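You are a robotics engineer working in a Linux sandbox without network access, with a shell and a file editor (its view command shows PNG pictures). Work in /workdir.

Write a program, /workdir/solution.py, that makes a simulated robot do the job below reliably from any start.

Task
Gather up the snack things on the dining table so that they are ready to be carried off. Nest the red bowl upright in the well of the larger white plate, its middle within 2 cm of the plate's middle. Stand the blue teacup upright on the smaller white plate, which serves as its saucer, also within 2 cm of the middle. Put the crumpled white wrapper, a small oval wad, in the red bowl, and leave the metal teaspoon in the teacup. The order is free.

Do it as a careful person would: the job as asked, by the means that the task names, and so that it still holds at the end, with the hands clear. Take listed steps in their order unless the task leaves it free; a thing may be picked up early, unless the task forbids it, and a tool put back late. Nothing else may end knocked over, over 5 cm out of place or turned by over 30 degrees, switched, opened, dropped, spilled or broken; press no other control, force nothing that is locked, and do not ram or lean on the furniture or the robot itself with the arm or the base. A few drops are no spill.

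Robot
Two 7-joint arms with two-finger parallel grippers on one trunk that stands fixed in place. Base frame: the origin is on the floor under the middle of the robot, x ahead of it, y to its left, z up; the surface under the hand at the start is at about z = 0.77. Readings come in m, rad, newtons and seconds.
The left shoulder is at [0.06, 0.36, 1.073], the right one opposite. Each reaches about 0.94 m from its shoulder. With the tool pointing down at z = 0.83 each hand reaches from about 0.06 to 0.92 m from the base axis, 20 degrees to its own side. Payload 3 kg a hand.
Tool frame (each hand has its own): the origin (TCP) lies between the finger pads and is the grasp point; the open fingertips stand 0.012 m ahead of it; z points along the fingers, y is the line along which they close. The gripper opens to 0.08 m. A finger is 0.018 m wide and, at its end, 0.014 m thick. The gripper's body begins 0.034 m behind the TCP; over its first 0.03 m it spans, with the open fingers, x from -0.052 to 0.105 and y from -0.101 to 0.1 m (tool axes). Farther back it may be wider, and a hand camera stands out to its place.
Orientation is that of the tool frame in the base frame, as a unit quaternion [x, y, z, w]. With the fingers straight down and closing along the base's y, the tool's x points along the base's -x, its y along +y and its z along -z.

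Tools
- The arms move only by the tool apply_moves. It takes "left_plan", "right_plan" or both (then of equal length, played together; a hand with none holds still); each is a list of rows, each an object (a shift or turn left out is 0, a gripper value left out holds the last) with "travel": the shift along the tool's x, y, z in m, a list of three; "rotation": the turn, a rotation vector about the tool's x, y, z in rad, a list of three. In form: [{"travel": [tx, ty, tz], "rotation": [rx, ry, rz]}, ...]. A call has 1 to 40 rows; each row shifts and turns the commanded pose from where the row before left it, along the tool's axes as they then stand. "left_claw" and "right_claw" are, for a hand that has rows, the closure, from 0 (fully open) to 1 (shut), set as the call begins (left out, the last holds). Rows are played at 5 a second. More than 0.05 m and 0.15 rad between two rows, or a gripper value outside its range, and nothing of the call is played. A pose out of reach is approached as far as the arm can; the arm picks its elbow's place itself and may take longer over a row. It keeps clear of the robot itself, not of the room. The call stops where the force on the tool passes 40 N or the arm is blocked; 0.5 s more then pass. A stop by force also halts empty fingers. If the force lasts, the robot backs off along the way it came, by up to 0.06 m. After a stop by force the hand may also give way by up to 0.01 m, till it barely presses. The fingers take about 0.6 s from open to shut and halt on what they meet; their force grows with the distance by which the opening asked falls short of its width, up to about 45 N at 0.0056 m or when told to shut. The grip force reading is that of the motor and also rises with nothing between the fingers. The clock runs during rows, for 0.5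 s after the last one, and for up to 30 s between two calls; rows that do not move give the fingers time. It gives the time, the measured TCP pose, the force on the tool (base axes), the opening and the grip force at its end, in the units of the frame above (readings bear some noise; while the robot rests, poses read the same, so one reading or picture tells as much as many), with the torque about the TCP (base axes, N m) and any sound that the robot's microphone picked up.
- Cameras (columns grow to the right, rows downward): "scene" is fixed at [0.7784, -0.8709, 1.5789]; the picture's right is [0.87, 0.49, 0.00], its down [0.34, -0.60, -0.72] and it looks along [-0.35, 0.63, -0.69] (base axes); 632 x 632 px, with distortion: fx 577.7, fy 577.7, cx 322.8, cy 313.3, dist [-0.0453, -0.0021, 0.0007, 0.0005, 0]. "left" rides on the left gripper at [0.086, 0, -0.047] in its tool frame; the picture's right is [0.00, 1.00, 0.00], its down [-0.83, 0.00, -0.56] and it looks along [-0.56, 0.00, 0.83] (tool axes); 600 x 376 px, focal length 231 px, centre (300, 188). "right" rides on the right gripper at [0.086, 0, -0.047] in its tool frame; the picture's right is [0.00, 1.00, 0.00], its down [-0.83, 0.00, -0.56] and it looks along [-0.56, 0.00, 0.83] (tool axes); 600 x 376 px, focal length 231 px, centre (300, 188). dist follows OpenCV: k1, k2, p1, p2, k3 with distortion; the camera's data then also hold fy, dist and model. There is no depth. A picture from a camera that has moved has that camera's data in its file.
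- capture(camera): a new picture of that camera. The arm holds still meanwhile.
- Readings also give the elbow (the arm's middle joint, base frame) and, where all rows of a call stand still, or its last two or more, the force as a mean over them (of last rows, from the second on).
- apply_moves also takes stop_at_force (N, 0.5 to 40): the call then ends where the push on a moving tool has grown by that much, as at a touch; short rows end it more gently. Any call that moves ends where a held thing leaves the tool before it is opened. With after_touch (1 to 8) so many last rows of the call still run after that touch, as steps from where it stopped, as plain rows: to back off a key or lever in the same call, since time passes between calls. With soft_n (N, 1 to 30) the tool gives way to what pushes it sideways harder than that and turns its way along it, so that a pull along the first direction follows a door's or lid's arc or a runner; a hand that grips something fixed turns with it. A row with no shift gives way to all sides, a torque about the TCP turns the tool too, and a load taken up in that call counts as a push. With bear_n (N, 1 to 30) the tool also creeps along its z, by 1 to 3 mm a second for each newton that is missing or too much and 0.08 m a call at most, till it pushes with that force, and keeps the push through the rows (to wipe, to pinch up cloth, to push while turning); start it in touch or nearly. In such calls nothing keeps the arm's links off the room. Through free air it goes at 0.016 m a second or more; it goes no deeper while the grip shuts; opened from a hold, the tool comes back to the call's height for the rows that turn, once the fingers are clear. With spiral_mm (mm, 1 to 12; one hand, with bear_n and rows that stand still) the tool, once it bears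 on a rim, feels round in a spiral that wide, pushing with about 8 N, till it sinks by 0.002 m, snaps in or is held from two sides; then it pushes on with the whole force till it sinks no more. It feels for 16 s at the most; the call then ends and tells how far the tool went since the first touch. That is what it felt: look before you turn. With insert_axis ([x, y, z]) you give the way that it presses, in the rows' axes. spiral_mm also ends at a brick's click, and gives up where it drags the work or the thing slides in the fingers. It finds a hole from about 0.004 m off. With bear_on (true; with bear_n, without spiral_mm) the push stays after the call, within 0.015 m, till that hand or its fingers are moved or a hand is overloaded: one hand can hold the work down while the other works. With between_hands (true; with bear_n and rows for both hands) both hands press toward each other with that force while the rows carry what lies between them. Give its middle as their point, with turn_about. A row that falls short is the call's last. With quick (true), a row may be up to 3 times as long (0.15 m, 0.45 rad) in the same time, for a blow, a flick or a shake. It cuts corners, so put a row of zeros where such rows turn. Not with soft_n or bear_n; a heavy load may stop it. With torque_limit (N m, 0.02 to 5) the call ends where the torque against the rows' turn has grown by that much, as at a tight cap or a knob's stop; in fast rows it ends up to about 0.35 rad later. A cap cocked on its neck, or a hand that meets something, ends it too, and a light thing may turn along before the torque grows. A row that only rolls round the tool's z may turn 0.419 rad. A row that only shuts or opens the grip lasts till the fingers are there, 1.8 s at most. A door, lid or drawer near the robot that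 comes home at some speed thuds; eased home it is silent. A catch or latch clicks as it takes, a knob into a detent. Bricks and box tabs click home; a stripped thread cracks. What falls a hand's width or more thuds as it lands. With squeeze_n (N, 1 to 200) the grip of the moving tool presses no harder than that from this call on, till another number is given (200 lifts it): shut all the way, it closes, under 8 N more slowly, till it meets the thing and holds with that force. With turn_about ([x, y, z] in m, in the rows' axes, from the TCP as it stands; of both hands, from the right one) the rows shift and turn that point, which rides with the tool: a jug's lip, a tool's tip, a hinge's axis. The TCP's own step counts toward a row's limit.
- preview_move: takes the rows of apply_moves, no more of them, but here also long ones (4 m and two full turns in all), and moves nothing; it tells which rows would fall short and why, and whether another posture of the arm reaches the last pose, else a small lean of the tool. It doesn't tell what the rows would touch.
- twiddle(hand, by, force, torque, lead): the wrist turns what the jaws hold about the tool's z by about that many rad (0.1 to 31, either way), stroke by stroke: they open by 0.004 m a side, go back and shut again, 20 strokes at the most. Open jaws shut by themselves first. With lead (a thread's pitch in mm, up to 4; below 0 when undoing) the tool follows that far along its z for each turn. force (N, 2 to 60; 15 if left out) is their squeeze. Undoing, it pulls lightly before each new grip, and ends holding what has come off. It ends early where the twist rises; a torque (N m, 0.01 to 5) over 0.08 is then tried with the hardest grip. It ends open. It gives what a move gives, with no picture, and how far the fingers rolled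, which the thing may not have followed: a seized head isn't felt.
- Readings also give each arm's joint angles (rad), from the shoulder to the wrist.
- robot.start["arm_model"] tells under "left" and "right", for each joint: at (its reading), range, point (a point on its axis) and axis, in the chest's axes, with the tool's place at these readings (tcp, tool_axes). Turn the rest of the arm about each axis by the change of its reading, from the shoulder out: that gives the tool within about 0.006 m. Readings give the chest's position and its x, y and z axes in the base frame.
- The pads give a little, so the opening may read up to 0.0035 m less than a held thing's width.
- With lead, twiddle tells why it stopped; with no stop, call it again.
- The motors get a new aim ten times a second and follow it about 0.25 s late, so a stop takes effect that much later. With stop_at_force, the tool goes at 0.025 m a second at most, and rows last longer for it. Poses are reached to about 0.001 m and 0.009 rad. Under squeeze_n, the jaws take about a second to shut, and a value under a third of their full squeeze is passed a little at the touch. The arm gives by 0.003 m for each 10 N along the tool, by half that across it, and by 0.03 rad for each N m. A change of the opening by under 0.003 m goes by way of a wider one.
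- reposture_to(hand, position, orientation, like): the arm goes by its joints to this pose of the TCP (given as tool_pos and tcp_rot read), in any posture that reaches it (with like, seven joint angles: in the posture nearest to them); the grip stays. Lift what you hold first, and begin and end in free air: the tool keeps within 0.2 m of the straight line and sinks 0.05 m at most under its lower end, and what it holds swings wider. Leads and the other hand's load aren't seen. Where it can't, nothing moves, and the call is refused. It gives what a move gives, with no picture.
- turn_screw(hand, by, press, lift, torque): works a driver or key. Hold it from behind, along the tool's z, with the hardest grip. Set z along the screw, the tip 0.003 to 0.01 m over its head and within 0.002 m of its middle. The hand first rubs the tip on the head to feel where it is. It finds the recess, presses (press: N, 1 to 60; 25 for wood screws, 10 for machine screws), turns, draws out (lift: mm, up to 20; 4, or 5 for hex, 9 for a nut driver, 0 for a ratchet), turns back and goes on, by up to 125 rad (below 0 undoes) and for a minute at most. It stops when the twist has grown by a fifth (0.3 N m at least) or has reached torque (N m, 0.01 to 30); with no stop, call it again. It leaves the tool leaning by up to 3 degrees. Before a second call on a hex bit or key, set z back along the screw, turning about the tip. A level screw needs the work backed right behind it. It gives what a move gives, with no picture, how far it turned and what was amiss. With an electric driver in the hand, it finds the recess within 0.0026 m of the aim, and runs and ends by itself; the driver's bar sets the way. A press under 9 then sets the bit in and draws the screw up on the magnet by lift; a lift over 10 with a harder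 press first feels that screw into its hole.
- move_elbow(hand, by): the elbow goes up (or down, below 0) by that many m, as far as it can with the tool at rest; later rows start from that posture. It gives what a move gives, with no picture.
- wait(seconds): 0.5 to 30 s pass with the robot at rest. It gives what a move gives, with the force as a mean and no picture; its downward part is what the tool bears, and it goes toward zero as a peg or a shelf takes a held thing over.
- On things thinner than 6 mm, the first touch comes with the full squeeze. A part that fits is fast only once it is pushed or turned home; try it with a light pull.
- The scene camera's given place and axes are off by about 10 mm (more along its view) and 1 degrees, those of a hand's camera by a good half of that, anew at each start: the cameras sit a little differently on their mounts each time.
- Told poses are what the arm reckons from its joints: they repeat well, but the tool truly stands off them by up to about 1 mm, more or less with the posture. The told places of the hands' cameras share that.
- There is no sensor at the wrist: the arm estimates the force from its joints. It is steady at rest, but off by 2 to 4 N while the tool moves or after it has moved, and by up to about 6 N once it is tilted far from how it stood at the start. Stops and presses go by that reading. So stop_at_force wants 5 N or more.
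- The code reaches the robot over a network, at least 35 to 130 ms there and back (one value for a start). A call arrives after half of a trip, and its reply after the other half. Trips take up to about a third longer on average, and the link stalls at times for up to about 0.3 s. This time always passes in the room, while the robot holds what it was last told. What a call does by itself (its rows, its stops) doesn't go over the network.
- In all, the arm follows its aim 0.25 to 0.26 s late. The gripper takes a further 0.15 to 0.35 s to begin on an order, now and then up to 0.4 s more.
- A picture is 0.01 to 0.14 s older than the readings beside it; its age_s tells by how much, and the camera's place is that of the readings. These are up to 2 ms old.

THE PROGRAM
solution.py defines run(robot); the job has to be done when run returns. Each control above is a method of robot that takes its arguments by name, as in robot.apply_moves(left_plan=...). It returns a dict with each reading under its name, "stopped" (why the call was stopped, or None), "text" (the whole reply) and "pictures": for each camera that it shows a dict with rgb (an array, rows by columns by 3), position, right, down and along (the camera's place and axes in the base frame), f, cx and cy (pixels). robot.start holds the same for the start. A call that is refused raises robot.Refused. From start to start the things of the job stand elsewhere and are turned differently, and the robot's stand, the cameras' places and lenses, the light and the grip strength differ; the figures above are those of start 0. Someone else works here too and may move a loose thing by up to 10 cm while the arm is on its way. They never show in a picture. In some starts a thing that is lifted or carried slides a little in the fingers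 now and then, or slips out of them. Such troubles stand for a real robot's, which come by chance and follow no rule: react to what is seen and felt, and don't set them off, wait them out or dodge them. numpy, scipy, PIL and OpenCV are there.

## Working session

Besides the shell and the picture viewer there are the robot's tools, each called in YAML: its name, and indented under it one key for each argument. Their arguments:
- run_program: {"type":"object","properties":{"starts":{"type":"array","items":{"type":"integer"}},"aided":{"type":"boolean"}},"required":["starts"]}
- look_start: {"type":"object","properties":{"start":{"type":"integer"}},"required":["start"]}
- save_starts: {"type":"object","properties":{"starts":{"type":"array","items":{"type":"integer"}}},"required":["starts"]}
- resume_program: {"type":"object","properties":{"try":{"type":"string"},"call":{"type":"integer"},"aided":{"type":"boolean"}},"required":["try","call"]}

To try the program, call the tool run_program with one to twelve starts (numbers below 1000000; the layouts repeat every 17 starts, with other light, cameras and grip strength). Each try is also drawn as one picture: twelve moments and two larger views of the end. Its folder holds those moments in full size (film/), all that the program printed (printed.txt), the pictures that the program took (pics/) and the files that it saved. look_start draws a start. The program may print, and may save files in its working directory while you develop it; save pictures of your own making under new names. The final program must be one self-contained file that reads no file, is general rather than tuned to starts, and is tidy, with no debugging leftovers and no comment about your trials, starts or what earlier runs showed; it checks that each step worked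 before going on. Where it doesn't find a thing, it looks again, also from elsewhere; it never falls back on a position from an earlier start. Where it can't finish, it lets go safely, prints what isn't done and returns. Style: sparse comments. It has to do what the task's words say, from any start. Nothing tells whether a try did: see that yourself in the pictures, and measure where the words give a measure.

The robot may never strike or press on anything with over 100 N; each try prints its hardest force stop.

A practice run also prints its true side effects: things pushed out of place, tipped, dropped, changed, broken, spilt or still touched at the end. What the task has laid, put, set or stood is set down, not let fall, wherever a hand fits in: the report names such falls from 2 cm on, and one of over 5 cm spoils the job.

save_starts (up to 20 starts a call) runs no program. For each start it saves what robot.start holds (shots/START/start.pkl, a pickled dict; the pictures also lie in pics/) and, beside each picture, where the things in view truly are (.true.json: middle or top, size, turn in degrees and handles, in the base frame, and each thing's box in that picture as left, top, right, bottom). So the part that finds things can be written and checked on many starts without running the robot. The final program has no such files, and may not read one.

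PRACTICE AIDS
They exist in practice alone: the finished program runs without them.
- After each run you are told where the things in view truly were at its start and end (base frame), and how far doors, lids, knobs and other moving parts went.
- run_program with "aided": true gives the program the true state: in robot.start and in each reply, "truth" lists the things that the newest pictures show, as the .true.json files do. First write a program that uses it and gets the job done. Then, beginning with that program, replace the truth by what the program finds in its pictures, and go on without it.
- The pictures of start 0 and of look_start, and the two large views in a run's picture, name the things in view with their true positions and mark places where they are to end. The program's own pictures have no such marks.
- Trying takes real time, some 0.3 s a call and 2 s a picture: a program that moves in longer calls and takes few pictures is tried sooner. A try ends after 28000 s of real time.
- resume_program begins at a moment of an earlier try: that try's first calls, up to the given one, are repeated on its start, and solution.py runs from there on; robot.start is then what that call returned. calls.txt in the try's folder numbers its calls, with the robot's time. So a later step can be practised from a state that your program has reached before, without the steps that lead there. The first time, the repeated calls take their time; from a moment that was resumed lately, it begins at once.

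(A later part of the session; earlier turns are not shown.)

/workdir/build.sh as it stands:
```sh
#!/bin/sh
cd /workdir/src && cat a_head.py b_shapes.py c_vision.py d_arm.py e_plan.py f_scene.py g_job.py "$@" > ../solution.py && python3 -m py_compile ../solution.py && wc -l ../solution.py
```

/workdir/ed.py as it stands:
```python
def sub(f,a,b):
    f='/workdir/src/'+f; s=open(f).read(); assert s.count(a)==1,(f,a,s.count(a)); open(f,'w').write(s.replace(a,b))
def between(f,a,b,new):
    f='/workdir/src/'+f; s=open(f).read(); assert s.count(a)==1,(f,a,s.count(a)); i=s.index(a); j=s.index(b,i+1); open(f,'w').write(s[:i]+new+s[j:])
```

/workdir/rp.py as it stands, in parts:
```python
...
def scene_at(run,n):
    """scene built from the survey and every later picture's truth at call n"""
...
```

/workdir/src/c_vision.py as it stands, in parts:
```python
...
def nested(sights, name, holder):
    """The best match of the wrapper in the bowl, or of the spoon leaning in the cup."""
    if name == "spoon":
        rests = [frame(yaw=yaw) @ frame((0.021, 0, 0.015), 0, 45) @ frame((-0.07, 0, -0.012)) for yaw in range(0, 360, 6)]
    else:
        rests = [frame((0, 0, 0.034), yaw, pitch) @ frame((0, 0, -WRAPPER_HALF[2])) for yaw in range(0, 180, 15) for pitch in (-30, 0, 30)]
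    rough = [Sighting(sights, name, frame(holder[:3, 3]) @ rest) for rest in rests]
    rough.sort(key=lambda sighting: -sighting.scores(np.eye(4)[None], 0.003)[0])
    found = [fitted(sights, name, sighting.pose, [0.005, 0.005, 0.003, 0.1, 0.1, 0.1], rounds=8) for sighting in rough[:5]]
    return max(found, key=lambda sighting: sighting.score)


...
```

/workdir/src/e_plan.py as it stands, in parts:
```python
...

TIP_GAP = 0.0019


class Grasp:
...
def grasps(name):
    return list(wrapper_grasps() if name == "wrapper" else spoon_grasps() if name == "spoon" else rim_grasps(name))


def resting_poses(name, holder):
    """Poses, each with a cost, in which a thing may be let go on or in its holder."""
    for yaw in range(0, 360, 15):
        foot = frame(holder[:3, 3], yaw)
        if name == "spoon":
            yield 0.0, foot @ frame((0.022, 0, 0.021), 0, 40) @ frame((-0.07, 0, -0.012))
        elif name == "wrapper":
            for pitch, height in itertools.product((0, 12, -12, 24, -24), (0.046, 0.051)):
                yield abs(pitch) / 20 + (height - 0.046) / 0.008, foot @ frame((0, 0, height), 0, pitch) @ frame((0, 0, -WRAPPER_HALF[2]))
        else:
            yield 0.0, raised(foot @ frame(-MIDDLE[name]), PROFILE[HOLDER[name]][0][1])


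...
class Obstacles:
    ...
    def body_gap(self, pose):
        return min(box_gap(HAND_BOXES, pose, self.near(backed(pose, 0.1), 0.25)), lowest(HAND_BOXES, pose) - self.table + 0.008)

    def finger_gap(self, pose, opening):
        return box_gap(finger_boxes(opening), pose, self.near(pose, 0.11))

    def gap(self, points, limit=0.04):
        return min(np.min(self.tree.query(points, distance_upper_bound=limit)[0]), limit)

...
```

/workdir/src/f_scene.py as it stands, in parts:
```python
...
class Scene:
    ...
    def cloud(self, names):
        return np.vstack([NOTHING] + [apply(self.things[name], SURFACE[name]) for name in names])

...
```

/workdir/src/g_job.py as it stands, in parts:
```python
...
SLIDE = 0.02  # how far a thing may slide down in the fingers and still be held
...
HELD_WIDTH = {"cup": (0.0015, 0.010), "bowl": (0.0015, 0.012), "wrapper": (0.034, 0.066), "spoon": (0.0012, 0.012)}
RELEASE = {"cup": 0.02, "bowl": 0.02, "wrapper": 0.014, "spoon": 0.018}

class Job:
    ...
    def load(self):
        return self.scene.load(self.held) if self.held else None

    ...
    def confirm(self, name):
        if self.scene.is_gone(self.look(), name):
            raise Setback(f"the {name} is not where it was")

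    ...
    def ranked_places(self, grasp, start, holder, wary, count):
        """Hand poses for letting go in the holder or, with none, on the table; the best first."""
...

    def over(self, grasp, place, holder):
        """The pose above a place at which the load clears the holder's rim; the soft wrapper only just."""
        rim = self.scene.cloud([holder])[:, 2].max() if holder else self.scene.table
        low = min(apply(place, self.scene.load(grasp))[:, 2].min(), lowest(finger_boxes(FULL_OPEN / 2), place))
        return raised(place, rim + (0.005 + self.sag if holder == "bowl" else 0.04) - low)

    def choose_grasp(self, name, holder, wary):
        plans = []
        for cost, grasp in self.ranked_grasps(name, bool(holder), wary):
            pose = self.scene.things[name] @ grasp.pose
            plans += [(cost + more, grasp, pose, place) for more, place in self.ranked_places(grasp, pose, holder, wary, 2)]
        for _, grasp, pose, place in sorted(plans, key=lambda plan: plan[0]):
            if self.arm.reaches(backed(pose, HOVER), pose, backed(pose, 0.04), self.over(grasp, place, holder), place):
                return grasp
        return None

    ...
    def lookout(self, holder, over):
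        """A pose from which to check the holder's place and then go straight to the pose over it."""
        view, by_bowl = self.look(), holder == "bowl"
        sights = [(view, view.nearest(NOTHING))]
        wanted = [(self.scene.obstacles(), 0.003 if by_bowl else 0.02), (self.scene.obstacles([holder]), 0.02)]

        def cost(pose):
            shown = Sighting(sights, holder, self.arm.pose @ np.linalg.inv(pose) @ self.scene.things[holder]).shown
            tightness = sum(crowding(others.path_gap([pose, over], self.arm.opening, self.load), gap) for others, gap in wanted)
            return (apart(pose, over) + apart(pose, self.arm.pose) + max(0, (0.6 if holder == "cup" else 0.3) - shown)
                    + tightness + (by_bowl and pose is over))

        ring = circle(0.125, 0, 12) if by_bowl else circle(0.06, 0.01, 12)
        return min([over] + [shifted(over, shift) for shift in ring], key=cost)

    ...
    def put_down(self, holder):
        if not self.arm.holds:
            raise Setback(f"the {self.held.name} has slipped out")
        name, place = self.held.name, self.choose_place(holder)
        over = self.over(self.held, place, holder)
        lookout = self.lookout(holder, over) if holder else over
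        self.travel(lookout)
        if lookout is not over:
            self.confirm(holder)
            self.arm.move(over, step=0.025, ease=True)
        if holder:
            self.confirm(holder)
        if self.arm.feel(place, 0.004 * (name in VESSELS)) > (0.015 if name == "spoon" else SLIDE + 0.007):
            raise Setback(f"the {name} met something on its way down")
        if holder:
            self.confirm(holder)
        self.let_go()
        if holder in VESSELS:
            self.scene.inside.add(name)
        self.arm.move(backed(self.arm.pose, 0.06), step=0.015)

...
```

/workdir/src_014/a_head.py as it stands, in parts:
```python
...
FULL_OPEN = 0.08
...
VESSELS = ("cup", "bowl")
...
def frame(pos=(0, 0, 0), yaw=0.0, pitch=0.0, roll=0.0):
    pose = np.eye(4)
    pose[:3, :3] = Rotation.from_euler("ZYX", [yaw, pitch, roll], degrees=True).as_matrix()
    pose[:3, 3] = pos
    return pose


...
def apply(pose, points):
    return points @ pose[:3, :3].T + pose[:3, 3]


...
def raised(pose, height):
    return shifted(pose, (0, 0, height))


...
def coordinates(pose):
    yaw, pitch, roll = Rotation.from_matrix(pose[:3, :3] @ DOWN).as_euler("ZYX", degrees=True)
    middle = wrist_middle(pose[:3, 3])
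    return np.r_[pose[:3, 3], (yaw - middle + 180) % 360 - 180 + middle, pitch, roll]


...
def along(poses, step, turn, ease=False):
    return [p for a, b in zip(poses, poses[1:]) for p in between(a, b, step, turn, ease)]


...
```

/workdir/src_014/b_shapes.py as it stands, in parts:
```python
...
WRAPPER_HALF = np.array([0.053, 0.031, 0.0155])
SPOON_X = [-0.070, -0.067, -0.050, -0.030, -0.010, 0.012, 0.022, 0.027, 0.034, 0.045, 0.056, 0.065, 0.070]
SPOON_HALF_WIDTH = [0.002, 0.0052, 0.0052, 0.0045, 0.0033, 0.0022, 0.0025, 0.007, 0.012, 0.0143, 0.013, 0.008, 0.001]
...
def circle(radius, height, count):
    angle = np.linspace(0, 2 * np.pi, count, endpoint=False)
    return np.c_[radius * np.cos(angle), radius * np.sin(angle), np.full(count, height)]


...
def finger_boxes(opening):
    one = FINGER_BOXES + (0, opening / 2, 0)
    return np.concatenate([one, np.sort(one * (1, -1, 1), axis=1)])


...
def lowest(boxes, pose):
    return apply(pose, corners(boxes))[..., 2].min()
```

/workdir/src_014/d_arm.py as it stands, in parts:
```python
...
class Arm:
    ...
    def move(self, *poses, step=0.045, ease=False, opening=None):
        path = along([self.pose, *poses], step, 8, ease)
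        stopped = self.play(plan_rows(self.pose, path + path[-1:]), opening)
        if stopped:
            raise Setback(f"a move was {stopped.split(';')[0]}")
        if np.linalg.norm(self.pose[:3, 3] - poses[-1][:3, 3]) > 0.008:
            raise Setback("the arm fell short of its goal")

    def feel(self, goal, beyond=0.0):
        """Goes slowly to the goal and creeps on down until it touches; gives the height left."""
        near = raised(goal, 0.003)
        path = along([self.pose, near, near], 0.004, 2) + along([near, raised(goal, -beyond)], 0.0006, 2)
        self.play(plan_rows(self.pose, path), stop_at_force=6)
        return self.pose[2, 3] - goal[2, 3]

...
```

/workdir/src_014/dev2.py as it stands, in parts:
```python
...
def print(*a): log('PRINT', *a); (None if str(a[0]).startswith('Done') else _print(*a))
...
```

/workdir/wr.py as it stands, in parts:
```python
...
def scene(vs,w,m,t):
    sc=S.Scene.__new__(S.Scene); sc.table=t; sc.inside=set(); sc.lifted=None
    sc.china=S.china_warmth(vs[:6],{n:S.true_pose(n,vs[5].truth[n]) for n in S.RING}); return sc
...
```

```bash
cd /workdir; python3 - <<'E'
from ed import *
G='g_job.py'
between(G,'''    def over(self, grasp, place, holder):''','''    def choose_grasp''','''    def over(self, grasp, place, holder):
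        """The pose above a place at which the load just clears the holder's rim; the spoon is still level there."""
        if holder == "cup":
            place = place @ np.linalg.inv(grasp.hold) @ frame(SPOON_TIP, 0, -SPOON_DIP) @ frame(-1.1 * SPOON_TIP) @ grasp.hold
        rim = self.scene.cloud([holder])[:, 2].max() if holder else self.scene.table
        low = min(apply(place, self.scene.load(grasp))[:, 2].min(), lowest(finger_boxes(FULL_OPEN / 2), place))
        return raised(place, rim + CLEARANCE[holder] + self.sag - low)

''')
sub(G,'''RELEASE = {''','''CLEARANCE = {"plate": 0.005, "saucer": 0.005, "bowl": 0.005, "cup": 0.025, None: 0.03}
RELEASE = {''')
sub(G,'''        if holder:
            self.confirm(holder)
        if self.arm.feel(place, 0.004 * (name in VESSELS)) > (0.015 if name == "spoon" else SLIDE + 0.007):
''','''        if holder:
            self.confirm(holder)
        if holder == "cup":
            self.arm.move(raised(place, 0.015), step=0.005)
        if self.arm.feel(place, 0.004 * (name in VESSELS)) > SLIDE + 0.007:
''')
sub(G,'''circle(0.125, 0, 12) if by_bowl else circle(0.06, 0.01, 12)''','''circle(0.125 if by_bowl else 0.06, 0.005 * (not by_bowl), 12)''')
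sub('e_plan.py','''foot @ frame((0.022, 0, 0.021), 0, 40) @ frame((-0.07, 0, -0.012))''','''foot @ frame((0.022, 0, 0.021), 0, SPOON_DIP) @ frame(-SPOON_TIP)''')
sub('e_plan.py','''TIP_GAP = 0.0019
''','''TIP_GAP = 0.0019
SPOON_DIP = 40
''')
sub('c_vision.py','''0, 45) @ frame((-0.07, 0, -0.012))''','''0, 45) @ frame(-SPOON_TIP)''')
sub('b_shapes.py','''SPOON_X = [''','''SPOON_TIP = np.array([0.07, 0, 0.012])
SPOON_X = [''')
E
./build.sh dev2.py; cat > q3.py <<'E'
from rp import *
np.set_printoptions(precision=3,suppress=True,linewidth=200)
j,vs=scene_at('022_start2000',92); sc=j.scene
own=S.Obstacles(sc.cloud(['cup']))
for g in [g for g in S.grasps('spoon') if g.firm and g.opening==0.03]:
    P=j.ranked_places(g,sc.things['spoon']@g.pose,'cup',True,1)
    if not P: print('none'); continue
    place=P[0][1]; over=j.over(g,place,'cup'); load=sc.load(g)
    path=[over]+S.along([over,S.raised(place,0.015),place],0.005,8)
    print(S.coordinates(g.pose)[[0,3,4]],'n',len(path),'load',np.array([own.gap(S.apply(p,load)) for p in path][::2])*1e3//1,'fing %.0f body %.0f'%(1e3*min(own.finger_gap(p,0.007) for p in path),1e3*min(own.body_gap(p) for p in path)),'zc',round(max(S.apply(p,load)[:,2].mean() for p in path),3))
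E
python3 q3.py
```

```text
1529 ../solution.py
[ -0.028 180.     25.   ] n 12 load [34. 26. 17. 15. 14.  8.] fing 12 body 40 zc 0.869
[ -0.027 180.     15.   ] n 12 load [34. 26. 17. 15. 14.  8.] fing 11 body 24 zc 0.869
[ -0.029 180.      5.   ] n 12 load [34. 25. 17. 15. 14.  8.] fing 14 body 6 zc 0.869
[ -0.028   0.    -10.   ] n 12 load [34. 26. 17. 15. 14.  8.] fing 12 body 40 zc 0.869
[-0.03  0.    0.  ] n 12 load [34. 25. 17. 15. 14.  8.] fing 16 body 31 zc 0.869
[-0.032  0.    10.   ] n 12 load [34. 25. 16. 15. 14.  8.] fing 20 body 23 zc 0.869
[-0.032  0.    20.   ] n 12 load [34. 25. 16. 15. 14.  8.] fing 22 body 16 zc 0.869
[ -0.036 180.     25.   ] n 13 load [34. 27. 17. 15. 15. 11.  5.] fing 19 body 40 zc 0.869
[ -0.035 180.     15.   ] n 12 load [34. 25. 16. 15. 14.  8.] fing 19 body 26 zc 0.869
[ -0.037 180.      5.   ] n 12 load [34. 25. 16. 15. 14.  8.] fing 22 body 7 zc 0.869
[ -0.036   0.    -10.   ] n 12 load [34. 25. 16. 15. 14.  8.] fing 20 body 40 zc 0.869
[-0.038  0.     0.   ] n 12 load [34. 25. 16. 15. 14.  8.] fing 24 body 37 zc 0.869
[-0.04  0.   10.  ] n 13 load [34. 27. 17. 15. 15. 11.  5.] fing 28 body 29 zc 0.869
[-0.04  0.   20.  ] n 13 load [34. 27. 17. 15. 15. 11.  5.] fing 29 body 22 zc 0.869
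```

```bash
cd /workdir && ls && cat build.sh && wc -l src/* && ls tries 2>/dev/null | tail -5
```

```text
__pycache__
build.sh
c2.py
c3.py
c4.py
c5.py
cal.py
col.py
data.py
det.py
e1.py
e2.py
e3.py
e4.py
e5.py
e6.py
ed.py
fp.py
geo.py
gold.pkl
gold.py
lg.sh
lib.py
lib2.py
m0.npy
mont.py
mounts.pkl
multi.py
near.py
nest.py
ns.py
offplan.py
ok_014.py
ov.py
ovl.py
pics
q1.py
q2.py
q3.py
rm.py
rp.py
runs
shots
shp.py
smoke.py
solution.py
sp.py
src
src_011b
src_014
start0
t10.py
t11.py
t7.py
t8.py
t9.py
tr.py
v
v.png
vt.py
wc.py
wg.py
wr.py
#!/bin/sh
cd /workdir/src && cat a_head.py b_shapes.py c_vision.py d_arm.py e_plan.py f_scene.py g_job.py "$@" > ../solution.py && python3 -m py_compile ../solution.py && wc -l ../solution.py
   122 src/a_head.py
    97 src/b_shapes.py
   449 src/c_vision.py
    75 src/d_arm.py
    79 src/dev1.py
    72 src/dev2.py
    19 src/dev3.py
    37 src/dev4.py
    16 src/dev5.py
   132 src/e_plan.py
   148 src/f_job.py
   197 src/f_scene.py
   385 src/g_job.py
   148 src/old_f_job.py
    23 src/spy.py
    30 src/t1.py
  2029 total
```

```bash
cd /workdir && cat src/a_head.py src/b_shapes.py src/c_vision.py
```

```text
"""Bowl onto the dinner plate, cup onto the saucer, wrapper into the bowl, spoon into the cup."""
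import contextlib
import itertools

import cv2
import numpy as np
from scipy import ndimage
from scipy.optimize import least_squares
from scipy.spatial import cKDTree
from scipy.spatial.transform import Rotation

TABLE_Z = 0.77
SHOULDER = np.array([0.06, -0.36, 1.073])
DOWN = np.diag([-1.0, 1.0, -1.0])
CAMERA = np.array([0.086, 0.0, -0.047])
CAMERA_AXIS = np.array([-0.563, 0.0, 0.8265])
FULL_OPEN = 0.08
HOLDER = {"cup": "saucer", "bowl": "plate", "wrapper": "bowl", "spoon": "cup"}
VESSELS = ("cup", "bowl")
RIDERS = ("wrapper", "spoon")


class Setback(Exception):
    """A step did not go as planned."""


class Blocked(Setback):
    """There is no room for a step."""


# ---------------------------------------------------------------- frames

def frame(pos=(0, 0, 0), yaw=0.0, pitch=0.0, roll=0.0):
    pose = np.eye(4)
    pose[:3, :3] = Rotation.from_euler("ZYX", [yaw, pitch, roll], degrees=True).as_matrix()
    pose[:3, 3] = pos
    return pose


def tool(pos, yaw=0.0, pitch=0.0, roll=0.0):
    """Pose of a hand that points down; a positive pitch raises its camera side."""
    pose = frame(pos, yaw, pitch, roll)
    pose[:3, :3] = pose[:3, :3] @ DOWN
    return pose


def apply(pose, points):
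    return points @ pose[:3, :3].T + pose[:3, 3]


def shifted(pose, shift):
    pose = pose.copy()
    pose[:3, 3] += shift
    return pose


def raised(pose, height):
    return shifted(pose, (0, 0, height))


def backed(pose, distance):
    return shifted(pose, -distance * pose[:3, 2])


def tilt(pose):
    return np.degrees(np.arccos(min(1.0, abs(pose[2, 2]))))


def heading(pose):
    return np.degrees(np.arctan2(pose[1, 0], pose[0, 0]))


def apart(a, b):
    return np.hypot(*(a[:2, 3] - b[:2, 3]))


def wrist_middle(pos):
    """The yaw at which the last joint is in the middle of its range."""
    return np.degrees(np.arctan2(pos[1] - SHOULDER[1], pos[0] - SHOULDER[0])) + 45


def coordinates(pose):
    yaw, pitch, roll = Rotation.from_matrix(pose[:3, :3] @ DOWN).as_euler("ZYX", degrees=True)
    middle = wrist_middle(pose[:3, 3])
    return np.r_[pose[:3, 3], (yaw - middle + 180) % 360 - 180 + middle, pitch, roll]


def between(start, end, step, turn, ease=False):
    """Poses from just after start to end, at most step metres and turn degrees apart."""
    a, b = coordinates(start), coordinates(end)
    turning = np.hypot(b[3] - a[3], np.hypot(*(b - a)[4:])) + 0.5 * min(abs(b[3] - a[3]), np.hypot(*(b - a)[4:]))
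    count = max(np.linalg.norm((b - a)[:3]) / step, turning / turn, 1e-6)
    count = int(np.ceil(count * (1.5 if ease else 1)))
    share = np.arange(1, count + 1) / count
    if ease:
        share = share * share * (3 - 2 * share)
    return [tool(c[:3], *c[3:]) for c in a + share[:, None] * (b - a)]


def along(poses, step, turn, ease=False):
    return [p for a, b in zip(poses, poses[1:]) for p in between(a, b, step, turn, ease)]


def viewpoint(target, distance, yaw, pitch):
    pose = tool(target, yaw, pitch)
    return shifted(pose, -pose[:3, :3] @ (CAMERA + distance * CAMERA_AXIS))


def strain(pose):
    """Cost of a hand pose that folds, stretches, twists or tilts the arm."""
    axis = pose[:3, 2]
    arm = pose[:3, 3] - 0.207 * axis - SHOULDER
    reach = np.hypot(np.linalg.norm(np.cross(arm, axis)) - 0.088, arm @ axis)
    twist = abs(coordinates(pose)[3] - wrist_middle(pose[:3, 3]))
    return (max(0, 0.24 - reach) / 0.02 + max(0, reach - 0.66) / 0.02
            + max(0, twist - 125) / 12 + (tilt(pose) / 45) ** 2)


def effort(start, goal):
    return strain(goal) + abs(coordinates(goal)[3] - coordinates(start)[3]) / 250


# ---------------------------------------------------------------- shapes
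# A thing's frame has its origin under its middle, z up, x toward the cup's handle or the spoon's bowl.

PROFILE = {  # (radius, height) from the middle out to the rim
    "plate": [(0, 0.005), (0.066, 0.005), (0.090, 0.018), (0.125, 0.024)],
    "saucer": [(0, 0.005), (0.048, 0.005), (0.068, 0.015), (0.095, 0.020)],
    "bowl": [(0, 0.002), (0.030, 0.002), (0.046, 0.018), (0.054, 0.031), (0.059, 0.046), (0.0635, 0.063)],
    "cup": [(0, 0.002), (0.021, 0.002), (0.0315, 0.018), (0.037, 0.032), (0.040, 0.046), (0.0415, 0.062)],
}
MIDDLE = {"bowl": np.zeros(3), "cup": np.array([0.005, 0, 0])}  # the cup's lies a little toward its handle
WRAPPER_HALF = np.array([0.053, 0.031, 0.0155])
SPOON_TIP = np.array([0.07, 0, 0.012])
SPOON_X = [-0.070, -0.067, -0.050, -0.030, -0.010, 0.012, 0.022, 0.027, 0.034, 0.045, 0.056, 0.065, 0.070]
SPOON_HALF_WIDTH = [0.002, 0.0052, 0.0052, 0.0045, 0.0033, 0.0022, 0.0025, 0.007, 0.012, 0.0143, 0.013, 0.008, 0.001]
SPOON_TOP = [0.003, 0.003, 0.002, 0.005, 0.009, 0.012, 0.012, 0.012, 0.012, 0.012, 0.012, 0.012, 0.012]
SPOON_UNDER = [0.001, 0.001, 0.000, 0.003, 0.007, 0.010, 0.010, 0.007, 0.003, 0.000, 0.002, 0.007, 0.011]


def circle(radius, height, count):
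    angle = np.linspace(0, 2 * np.pi, count, endpoint=False)
    return np.c_[radius * np.cos(angle), radius * np.sin(angle), np.full(count, height)]


def resampled(line, step):
    line = np.asarray(line, float)
    run_length = np.r_[0, np.cumsum(np.linalg.norm(np.diff(line, axis=0), axis=1))]
    marks = np.linspace(0, run_length[-1], int(run_length[-1] / step) + 2)
    return np.column_stack([np.interp(marks, run_length, column) for column in line.T])


def wrapper_section(height, count):
    scale = np.interp(height, [0, 0.003, 0.009, 0.0155, 0.021, 0.026, 0.030], [0.6, 0.88, 1, 0.97, 0.83, 0.56, 0.2])
    ring = circle(1, height, count)
    ring[:, :2] = np.sign(ring[:, :2]) * np.abs(ring[:, :2]) ** 0.9 * WRAPPER_HALF[:2] * scale
    return ring


def surface_points(name):
    if name == "wrapper":
        return np.vstack([wrapper_section(z, 48) for z in (0, 0.003, 0.009, 0.0155, 0.021, 0.026, 0.030)])
    if name == "spoon":
        edge = resampled(np.c_[SPOON_X, SPOON_HALF_WIDTH, SPOON_TOP], 0.005)
        keel = resampled(np.c_[SPOON_X, np.zeros(len(SPOON_X)), SPOON_UNDER], 0.005)
        return np.vstack([edge, edge * (1, -1, 1), keel])
    step = 0.006 if name in ("cup", "bowl") else 0.009
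    rings = [circle(r, z, int(2 * np.pi * r / step) + 1) for r, z in resampled(PROFILE[name], step)]
    if name == "cup":
        handle = resampled([(0.042, 0, 0.053), (0.060, 0, 0.056), (0.069, 0, 0.046), (0.062, 0, 0.029), (0.036, 0, 0.018)], step)
        rings += [handle + (0, side, 0) for side in (-0.005, 0.005)]
    return np.vstack(rings)


SURFACE = {name: surface_points(name) for name in ("plate", "saucer", "bowl", "cup", "wrapper", "spoon")}

HAND_BOXES = np.array([  # low and high corner in the tool frame
    [(-0.015, -0.101, -0.055), (0.015, 0.101, -0.034)],
    [(-0.024, -0.102, -0.080), (0.024, 0.102, -0.055)],
    [(-0.032, -0.104, -0.125), (0.032, 0.104, -0.080)],
    [(-0.053, -0.020, -0.105), (-0.025, 0.020, -0.047)],
    [(0.074, -0.023, -0.080), (0.102, 0.023, -0.040)],
    [(0.100, -0.023, -0.076), (0.112, 0.023, -0.048)],
    [(0.025, -0.012, -0.120), (0.090, 0.012, -0.062)],
    [(-0.075, -0.075, -0.300), (0.075, 0.075, -0.120)],
])
FINGER_BOXES = np.array([
    [(-0.009, 0.000, 0.002), (0.009, 0.0145, 0.012)],
    [(-0.009, 0.000, -0.008), (0.009, 0.0175, 0.002)],
    [(-0.010, 0.006, -0.014), (0.010, 0.0205, -0.008)],
    [(-0.010, 0.006, -0.021), (0.010, 0.0235, -0.014)],
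    [(-0.011, 0.010, -0.034), (0.011, 0.0270, -0.021)],
])


def finger_boxes(opening):
    one = FINGER_BOXES + (0, opening / 2, 0)
    return np.concatenate([one, np.sort(one * (1, -1, 1), axis=1)])


def corners(boxes):
    return np.stack([boxes[:, pick, [0, 1, 2]] for pick in itertools.product((0, 1), repeat=3)], axis=1)


def box_gap(boxes, pose, points):
    """Least distance from the points to the boxes of a hand at this pose; negative inside."""
    local = ((points - pose[:3, 3]) @ pose[:3, :3]).astype(np.float32)
    near = (local > boxes[:, 0].min(0) - 0.04).all(1) & (local < boxes[:, 1].max(0) + 0.04).all(1)
    if not near.any():
        return 0.04
    boxes = boxes.astype(np.float32)
    out = np.maximum(boxes[:, :1] - local[near], local[near] - boxes[:, 1:])
    return min(0.04, float((np.linalg.norm(np.maximum(out, 0), axis=2) + np.minimum(out.max(2), 0)).min()))


def lowest(boxes, pose):
    return apply(pose, corners(boxes))[..., 2].min()


# ---------------------------------------------------------------- pictures

TABLE_TINT = np.array([0.28, 0.05])  # warmth and greenness of the wood in white light
RING = {"plate": (0.1174, 0.019), "saucer": (0.0893, 0.0165)}  # radius and height of the green line
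WORK_AREA = np.array([(0.12, -0.92), (0.96, 0.3)])
NOTHING = np.zeros((0, 3))
SAMPLES = np.random.default_rng(0).normal(size=(80, 6))
SAMPLES = np.vstack([np.zeros(6), SAMPLES, -SAMPLES])


def ramp(values, zero, one):
    return np.clip((values - zero) / (one - zero), 0, 1)


def unit(vectors):
    return vectors / np.maximum(np.linalg.norm(vectors, axis=-1, keepdims=True), 1e-9)


def grid(xs, ys, z):
    return np.stack(np.broadcast_arrays(xs[:, None], ys[None, :], z), axis=-1)


def twisted(twists):
    """Poses from rows of a shift and a rotation vector."""
    poses = np.tile(np.eye(4), (len(twists), 1, 1))
    poses[:, :3, :3] = Rotation.from_rotvec(twists[:, 3:]).as_matrix()
    poses[:, :3, 3] = twists[:, :3]
    return poses


class View:
    """A picture of a hand camera, with its colours sorted."""

    def __init__(self, picture, hand, opening, load=None):
        self.focal = np.array([picture["f"], picture.get("fy", picture["f"])])
        self.centre = np.array([picture["cx"], picture["cy"]]) - 0.5
        rgb = np.asarray(picture["rgb"], np.float32)
        if "dist" in picture:
            lens = np.array([[self.focal[0], 0, self.centre[0]], [0, self.focal[1], self.centre[1]], [0, 0, 1]])
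            rgb = cv2.undistort(rgb, lens, np.array(picture["dist"], float))
        self.size = rgb.shape[:2]
        self.told = frame(picture["position"])
        self.told[:3, :3] = np.column_stack([picture["right"], picture["down"], picture["along"]])
        self.pose = self.told
        finger = corners(FINGER_BOXES).reshape(-1, 3) + (0, opening / 2, 0)
        finger = np.vstack([finger, finger[-8:] + (0, 0.012, -0.012)])
        self.fingers = [apply(hand, finger * (1, side, 1)) for side in (-1, 1)]
        self.load = NOTHING if load is None else apply(hand, load)
        red, green, blue = cv2.split(np.log(cv2.GaussianBlur(rgb, (0, 0), 0.9) + 5))
        self.colour = np.dstack([red - blue, green - (red + blue) / 2, np.log(rgb.mean(axis=2) + 5)])
        self.maps = {}

    def settle(self, mount, wood):
        """Takes over the camera's true seat and the colour of the table top."""
        self.pose = self.told @ mount
        warm, green, light = cv2.split((self.colour - wood + [*TABLE_TINT, 0]).astype(np.float32))
        light = cv2.GaussianBlur(light, (0, 0), 0.5)
        neutral = ramp(abs(green - 0.02), 0.12, 0.07)
        self.maps = {
            "light": light,
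            "shade": np.dstack([light, 2.5 * warm]),
            "pale": ramp(warm, 0.19, 0.07) * ramp(warm, -0.45, -0.3) * ramp(light, -0.8, -0.4) * neutral,
            "red": ramp(warm / 2 - green, 0.2, 0.38),
            "blue": ramp(-warm / 2 - green, 0.08, 0.24) * ramp(green - warm / 2, 0.5, 0.35),
            "vivid": ramp(np.hypot(warm - 0.1, 2 * green), 0.4, 0.6) * ramp(light, -1.6, -1.2),
            "bare": ramp(warm, 0.1, 0.18) * ramp(warm, 0.6, 0.5) * ramp(abs(green - 0.05), 0.09, 0.06) * ramp(light, -1.0, -0.7),
        }
        soft = cv2.GaussianBlur(self.maps["shade"], (0, 0), 0.6)
        swing = cv2.morphologyEx(soft, cv2.MORPH_GRADIENT, np.ones((3, 3), np.uint8)).max(axis=2)
        self.maps["ground"] = np.minimum(self.maps["bare"] + self.maps["pale"], 1)
        self.maps["busy"] = np.maximum(ramp(swing, 0.1, 0.3), 1 - self.maps["ground"])
        self.covered = cv2.dilate(self.mask(self.fingers), np.ones((9, 9), np.uint8))

    def mark_paper(self, things, china):
        """The wrapper is pale; on a plate it is told by being bluer, except where the cup tints the china."""
        def discs(names, radius=None):
            return self.mask([apply(things[name], circle(*(radius or PROFILE[name][-1]), 36)) for name in names if name in things])

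        bluer = ramp(cv2.GaussianBlur(self.maps["shade"][..., 1] / 2.5, (0, 0), 1.0) - china, -0.015, -0.05)
        bluer = cv2.morphologyEx(bluer * self.maps["pale"], cv2.MORPH_OPEN, np.ones((5, 5), np.uint8))
        plates = cv2.dilate(self.mask([apply(things[name], SURFACE[name]) for name in RING if name in things]), np.ones((5, 5), np.uint8))
        self.maps["paper"] = np.where(plates > discs(["bowl"]), bluer * (1 - discs(["cup"], (0.115, 0.015))), self.maps["pale"])

    @property
    def eye(self):
        return self.pose[:3, 3]

    def project(self, points):
        local = (points - self.eye) @ self.pose[:3, :3]
        return local[..., :2] / np.maximum(local[..., 2:], 1e-4) * self.focal + self.centre

    def depth(self, points):
        return (points - self.eye) @ self.pose[:3, 2]

    def sample(self, image, points, outside=0.0):
        pixels = np.clip(self.project(points), -50, 5000).astype(np.float32)
        count = pixels.size // 2
        rows = np.zeros((count // 256 + 1, 256, 2), np.float32)
        rows.reshape(-1, 2)[:count] = pixels.reshape(-1, 2)
        values = cv2.remap(image, rows, None, cv2.INTER_LINEAR, borderMode=cv2.BORDER_CONSTANT, borderValue=(outside,) * 4)
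        return values.reshape(-1, *image.shape[2:])[:count].reshape(pixels.shape[:-1] + image.shape[2:])

    def shows(self, nearest, points, normals):
        """Which points of an edge are in the picture and not hidden."""
        depth = self.depth(points)
        clear = [self.sample(nearest, points + side * normals) > depth - 0.012 for side in (-0.003, 0.003)]
        return clear[0] & clear[1] & (depth > 0.03) & (depth < 0.7)

    def mask(self, clouds):
        """The pixels within the outline of each cloud."""
        image = np.zeros(self.size, np.float32)
        for cloud in clouds:
            cloud = cloud[self.depth(cloud) > 0.01]
            if len(cloud) > 2:
                cv2.fillConvexPoly(image, cv2.convexHull(self.project(cloud).round().astype(np.int32)), 1.0)
        return image

    def nearest(self, points):
        """For each pixel, the depth of the nearest of the points, the load and the hand."""
        image = np.full(self.size, 9.0, np.float32)
        points = np.vstack([points, self.load])
        depth, pixels = self.depth(points), self.project(points)
        shown = (depth > 0.02) & (abs(pixels - self.centre) < self.centre + 30).all(axis=1)
        for index in np.flatnonzero(shown)[np.argsort(-depth[shown])]:
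            radius = int(0.0045 * self.focal[0] / depth[index] + 1)
            cv2.circle(image, (int(pixels[index, 0]), int(pixels[index, 1])), radius, float(depth[index]), -1)
< truncated lines 346-391 >
...als[~near])]
    if name == "bowl":
        return [("red", 1.0, *silhouette(view, apply(pose, BOWL_BODY), 72))]
    points, normals = silhouette(view, apply(pose, SURFACE[name]), 72)
    return [("paper", 1.0, points, normals), ("step", 0.4, points, normals)]


def evidence(view, kind, points, normals, slack):
    """How well, from 0 to 1, the picture shows an edge of this kind at each point."""
    pixel = view.depth(points)[..., None] / view.focal[0]
    reach = normals * np.maximum(1.6 * pixel, max(slack, 0.0025 if kind in LOOK.values() else 0.001))

    def read(name, share):
        return view.sample(view.maps[name], points + share * reach)

    def change(a, b):
        return ramp(np.linalg.norm(a - b, axis=-1), 0.04, 0.3)

    if kind == "line":
        reach = normals * np.maximum(1.4 * pixel, 0.0038)
        return 1 - np.exp(np.minimum(read("light", 0) - np.minimum(read("light", -1), read("light", 1)), 0) / 0.25)
    if kind == "rim":
        drop = read("shade", -0.8) - np.minimum(read("shade", 0.4), read("shade", 1.2))
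        return ramp(drop.max(axis=-1), 0.04, 0.4) * (0.5 + 0.5 * read("ground", -0.8))
    if kind == "paper":
        return np.maximum(np.maximum(read(kind, -1) - read(kind, 1), (read(kind, -2.5) - read(kind, 1.5)) * read("pale", 1)), 0)
    if kind in LOOK.values():
        return np.maximum(read(kind, -1) - read(kind, 1), 0)
    outer, beyond = read("shade", 1), read("shade", 2.2)
    step = change(read("shade", -0.7), outer) * (1 - 0.7 * change(outer, beyond)) * (0.4 + 0.6 * read("ground", 2.2))
    if kind == "step":
        return step
    across = view.sample(view.maps["shade"], points - 2.2 * reach - normals * (0.03 if kind == "scoop" else 0.011))
    return step * (1 - 0.6 * change(0.5 * beyond, 0.5 * across))


class Sighting:
    """How well a thing at this pose matches some pictures, and how much of it is in sight.

    Each of the sights is a view with the depth of whatever may hide the thing there.
    """

    def __init__(self, sights, name, pose):
        self.sights, self.name, self.pose = sights, name, pose
        self.edges, self.weight, self.shown = [], 1e-9, 0.0
        for view, nearest in sights:
            parts = [part for part in edges(view, name, pose) if len(part[2])]
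            whole = sum(weight * len(points) for _, weight, points, _ in parts)
            for kind, weight, points, normals in parts:
                seen = view.shows(nearest, points, normals)
                if seen.any():
                    self.edges.append((view, kind, weight, points[seen], normals[seen]))
                    self.weight += weight * seen.sum()
                    self.shown += weight * seen.sum() / whole
        self.score = self.scores(np.eye(4)[None], 0.0)[0]

    def scores(self, moves, slack):
        total = np.zeros(len(moves))
        turns = moves[:, :3, :3].transpose(0, 2, 1)
        for view, kind, weight, points, normals in self.edges:
            total += weight * evidence(view, kind, points @ turns + moves[:, None, :3, 3], normals @ turns, slack).sum(axis=1)
        return total / self.weight


def fitted(sights, name, pose, spread, axes=None, rounds=7):
    """Moves the pose, by about spread along and about the axes, onto the edges in the pictures."""
    spread = np.array(spread, float)
    sighting = Sighting(sights, name, pose)
    for _ in range(rounds):
        pivot = frame(apply(sighting.pose, SURFACE[name]).mean(axis=0))
        if axes is not None:
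            pivot[:3, :3] = axes[:3, :3]
        twists = SAMPLES * spread
        scores = sighting.scores(pivot @ twisted(twists) @ np.linalg.inv(pivot), 0.6 * spread[:3].max())
        best = np.argsort(-scores, kind="stable")[:8]
        move = twisted(np.average(twists[best], axis=0, weights=0.7 ** np.arange(8))[None])[0]
        sighting = Sighting(sights, name, pivot @ move @ np.linalg.inv(pivot) @ sighting.pose)
        spread *= 0.62
    return sighting


def stencil(name, yaw, cell):
    """Weights over a map that favour a thing's own colour within its outline and none around it."""
    if name == "spoon":
        loop = SPOON_OUTLINE
    else:
        loop = wrapper_section(WRAPPER_HALF[2], 48) if name == "wrapper" else circle(*PROFILE[name][-1], 72)
    half = int((np.hypot(*loop[:, :2].T).max() + 0.016) / cell)
    inside = np.zeros((2 * half + 1,) * 2, np.uint8)
    cv2.fillPoly(inside, [((apply(frame(yaw=yaw), loop)[:, 1::-1] / cell + half) * 16).astype(np.int32)], 1, shift=4)
    distance = cell * (ndimage.distance_transform_edt(1 - inside) - ndimage.distance_transform_edt(inside))
    if name == "cup":
        own, around = (distance > 0) & (distance < 0.008), (distance < -0.004) & (distance > -0.02)
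    else:
        own, around = (distance < 0) & (distance > -0.022), (distance > 0.003) & (distance < 0.012)
    return own / own.sum() - around / around.sum()


def candidates(view, name, floor, count, area=WORK_AREA):
    """Likely poses of a thing that stands at the height floor, between the area's two corners."""
    cell = 0.002 if name == "spoon" else 0.003
    height = {"spoon": 0.008, "wrapper": WRAPPER_HALF[2]}.get(name) or PROFILE[name][-1][1]
    points = grid(np.arange(*area[:, 0], cell), np.arange(*area[:, 1], cell), floor + height)
    image = view.sample(view.maps[LOOK[name]] * (1 - view.covered), points)
    sharp = view.sample(1 - view.covered, points) * (np.linalg.norm(points - view.eye, axis=-1) < 1.8 * (view.eye[2] - floor))
    yaws = {"spoon": np.arange(0, 360, 6), "wrapper": np.arange(0, 180, 15)}.get(name, [0])
    response = np.array([cv2.filter2D(image, -1, stencil(name, yaw, cell)) for yaw in yaws])
    best = response.max(axis=0) * (sharp > 0.5)
    poses = []
    for _ in range(count):
        i, j = np.unravel_index(best.argmax(), best.shape)
        if best[i, j] < 0.08:
            break
        poses.append(frame((*points[i, j, :2], floor), yaws[response[:, i, j].argmax()]))
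        best[np.linalg.norm(points - points[i, j], axis=-1) < 0.03] = 0
    return poses


def handle_turned(view, pose, nearest):
    """The cup's pose, turned so that its handle lies where the picture shows one."""
    poses = [pose @ frame(yaw=yaw) for yaw in range(0, 360, 6)]
    points = np.array([apply(turned, CUP_HANDLE) for turned in poses])
    body = cv2.dilate(view.mask([apply(pose, CUP_BODY)]), np.ones((5, 5), np.uint8))
    shown = (view.sample(body, points, 1.0) < 0.5) & (view.sample(nearest, points) > view.depth(points) - 0.012)
    support = np.sum(shown * (view.sample(view.maps["blue"], points) - 0.35), axis=1)
    support = ndimage.gaussian_filter1d(support, 1.0, mode="wrap")
    return poses[support.argmax()] if support.max() > support[0] + 0.5 else pose


def level_spread(name, shift):
    turn = {"spoon": 10, "wrapper": 20}.get(name, 0) * shift
    return [shift, shift, 0, 0, 0, min(turn, 0.3)]


def nested(sights, name, holder):
    """The best match of the wrapper in the bowl, or of the spoon leaning in the cup."""
    if name == "spoon":
        rests = [frame(yaw=yaw) @ frame((0.021, 0, 0.015), 0, 45) @ frame(-SPOON_TIP) for yaw in range(0, 360, 6)]
    else:
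        rests = [frame((0, 0, 0.034), yaw, pitch) @ frame((0, 0, -WRAPPER_HALF[2])) for yaw in range(0, 180, 15) for pitch in (-30, 0, 30)]
    rough = [Sighting(sights, name, frame(holder[:3, 3]) @ rest) for rest in rests]
    rough.sort(key=lambda sighting: -sighting.scores(np.eye(4)[None], 0.003)[0])
    found = [fitted(sights, name, sighting.pose, [0.005, 0.005, 0.003, 0.1, 0.1, 0.1], rounds=8) for sighting in rough[:5]]
    return max(found, key=lambda sighting: sighting.score)


def wood_colour(views):
    """The most common colour where the table is."""
    points = grid(np.arange(0.3, 0.7, 0.01), np.arange(-0.65, 0.0, 0.01), TABLE_Z)
    colours = np.vstack([view.sample(view.colour, points).reshape(-1, 3) for view in views])
    colours = colours[colours[:, 2] > np.percentile(colours[:, 2], 90) - 1.5]
    tints = cKDTree(colours[:, :2] / (0.1, 0.06))
    common = tints.data[::20][np.argmax(tints.query_ball_point(tints.data[::20], 0.7, return_length=True))]
    return np.median(colours[tints.query_ball_point(common, 1.8)], axis=0)


def china_warmth(views, plates):
    points = np.vstack([apply(pose, circle(*PROFILE[name][2], 60)) for name, pose in plates.items()])
    warm = np.concatenate([view.sample(view.maps["shade"], points)[:, 1] / 2.5 for view in views])
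    pale = np.concatenate([view.sample(view.maps["pale"] * (1 - view.covered), points) for view in views])
    return np.median(warm[pale > 0.5])


def line_rays(sight, name, middle):
    """Rays, in the camera's frame, to the green line of a plate that stands near middle."""
    view, nearest = sight
    ring = circle(*RING[name], 90)
    points, outward = ring + middle, unit(ring * (1, 1, 0))
    offsets = np.linspace(-0.003, 0.003, 21)
    strength = evidence(view, "line", points + offsets[:, None, None] * outward, outward, 0.0)
    weights = strength ** 6 + 1e-12
    good = (strength.max(axis=0) > 0.4) & view.shows(nearest, points, outward)
    points = points + outward * (offsets @ weights / weights.sum(axis=0))[:, None]
    return unit(points[good] - view.eye) @ view.pose[:3, :3]


def calibrate(views, wood):
    """The camera's seat on the hand and the table's height, from the plates' lines in several pictures."""
    seen = []
    for view in views:
        view.settle(np.eye(4), wood)
        sight = view, view.nearest(NOTHING)
        for name in RING:
            found = [fitted([sight], name, pose, [0.005, 0.005, 0.006, 0, 0, 0]) for pose in candidates(view, name, TABLE_Z, 2)]
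            seen += [(sight, name, s.pose[:3, 3]) for s in found if s.score > 0.36 and s.shown > 0.5][:1]
    if len(seen) < 5:
        return None
    names = sorted({name for _, name, _ in seen})
    middles = [np.median([middle[:2] for _, n, middle in seen if n == name], axis=0) for name in names]
    guess = np.r_[np.zeros(6), TABLE_Z, np.ravel(middles)]

    def middle_of(name, x):
        return np.r_[x[7:].reshape(-1, 2)[names.index(name)], x[6]]

    def misfit(x):
        gaps = [x[:3] / 0.006, x[3:6] / 0.012]
        for ((view, _), name, _), bundle in zip(seen, rays):
            pose, middle = view.told @ twisted(x[None, :6])[0], middle_of(name, x)
            ways = bundle @ pose[:3, :3].T
            length = (middle[2] + RING[name][1] - pose[2, 3]) / ways[:, 2]
            radius = np.hypot(*(pose[:2, 3] + ways[:, :2] * length[:, None] - middle[:2]).T)
            gaps.append((radius - RING[name][0]) / length * np.sqrt(abs(ways[:, 2])) * view.focal[0] / 0.3)
        return np.concatenate(gaps)

    for _ in range(3):
        rays = [line_rays(*item) for item in seen]
        guess = least_squares(misfit, guess, loss="soft_l1", x_scale=0.01).x
        seen = [(sight, name, middle_of(name, guess)) for sight, name, _ in seen]
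        for view in views:
            view.settle(twisted(guess[None, :6])[0], wood)
    plausible = abs(guess[:3]).max() < 0.025 and abs(guess[3:6]).max() < 0.05 and np.median(abs(misfit(guess))) < 1.2
    return (twisted(guess[None, :6])[0], guess[6]) if plausible else None


# ---------------------------------------------------------------- the rest of the table

class Room:
    """The table top and what else stands on it: the space that no picture has shown to be empty.

    Space that shows a strong colour from most sides is surely filled; the rest over covered ground may be.
    """

    CELL = 0.006

    def __init__(self, table, views, plates):
        self.floor = grid(np.arange(0.15, 0.92, self.CELL), np.arange(-0.86, 0.26, self.CELL), table)
        self.heights = np.arange(0.012, 0.13, self.CELL)
        looks = sum(view.sample(1 - view.covered, self.floor) for view in views)
        votes = sum(view.sample((1 - view.covered) * view.maps["bare"] * (1 - view.maps["busy"])
                                * ramp(view.maps["light"], -0.5, -0.25), self.floor) for view in views)
        patches, _ = ndimage.label(ndimage.binary_opening((votes > 1.5) & (votes > 0.62 * looks), iterations=2))
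        around = [apply(pose, circle(0.13 if name == "saucer" else 0.06, 0, 24)) for name, pose in plates.items()]
        anchor = self.hull(((np.vstack(around) - self.floor[0, 0]) / self.CELL)[:, :2])
        bare = np.argwhere(anchor | (patches > 0) & np.isin(patches, patches[anchor]))
        # The top goes on ahead and to the right, under whatever lies there.
        top = self.hull(np.vstack([bare + shift for shift in ((0, 0), (150, 0), (150, -150), (0, -150))]))
        self.inland = ndimage.distance_transform_edt(top) * self.CELL
        self.filled = np.repeat((self.inland > 0.01)[..., None], len(self.heights), axis=2)
        self.vivid = np.zeros(self.filled.shape, np.float32)
        self.sure = self.maybe = NOTHING

    def hull(self, indices):
        inside = np.zeros(self.floor.shape[:2], np.uint8)
        return cv2.fillConvexPoly(inside, cv2.convexHull(indices[:, ::-1].astype(np.int32)), 1) > 0

    def cells(self, index):
        return self.floor[index[0], index[1]] + np.outer(self.heights[index[2]], (0, 0, 1))

    def carve(self, view, things):
        """Empties the space in front of the bare table and of the known things."""
        clear = view.maps["bare"]
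        for name, pose in things.items():
            outline = cv2.dilate(view.mask([apply(pose, SURFACE[name])]), np.ones((7, 7), np.uint8))
            clear = np.maximum(clear, outline * np.maximum(view.maps["ground"], view.maps[LOOK[name] if name in VESSELS else "pale"]))
        clear = (clear > 0.5).astype(np.uint8)
        clear = cv2.erode(cv2.morphologyEx(clear, cv2.MORPH_CLOSE, np.ones((5, 5), np.uint8)), np.ones((3, 3), np.uint8))
        index = np.nonzero(self.filled)
        cells = self.cells(index)
        shown = (1 - view.covered) * (1 - view.mask([view.load]))
        self.filled[index] = (view.sample(clear * shown, cells) < 0.9) | (view.depth(cells) < 0.02)
        self.vivid[index] += view.sample((view.maps["vivid"] - 0.5) * shown, cells) * (view.depth(cells) > 0.02)

    def update(self):
        def skin(space):
            lumps, _ = ndimage.label(ndimage.binary_opening(space, np.ones((3, 3, 2), bool)))
            solid = (np.bincount(lumps.ravel()) * self.CELL ** 3 > 1e-4)[lumps] & (lumps > 0)
            solid = ndimage.binary_dilation(solid, iterations=2, mask=space)
            index = np.nonzero(solid & ~ndimage.binary_erosion(solid, border_value=1) | solid & (self.heights == self.heights[-1]))
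            return self.cells(index)[np.sum(index, axis=0) % 2 == 0]

        self.sure = skin(self.filled & (self.vivid > 0.7))
        self.maybe = skin(self.filled & self.filled[..., :1])

    def from_edge(self, point):
        i, j = np.clip(np.round((point - self.floor[0, 0])[:2] / self.CELL).astype(int), 0, np.array(self.inland.shape) - 1)
        return self.inland[i, j]
```

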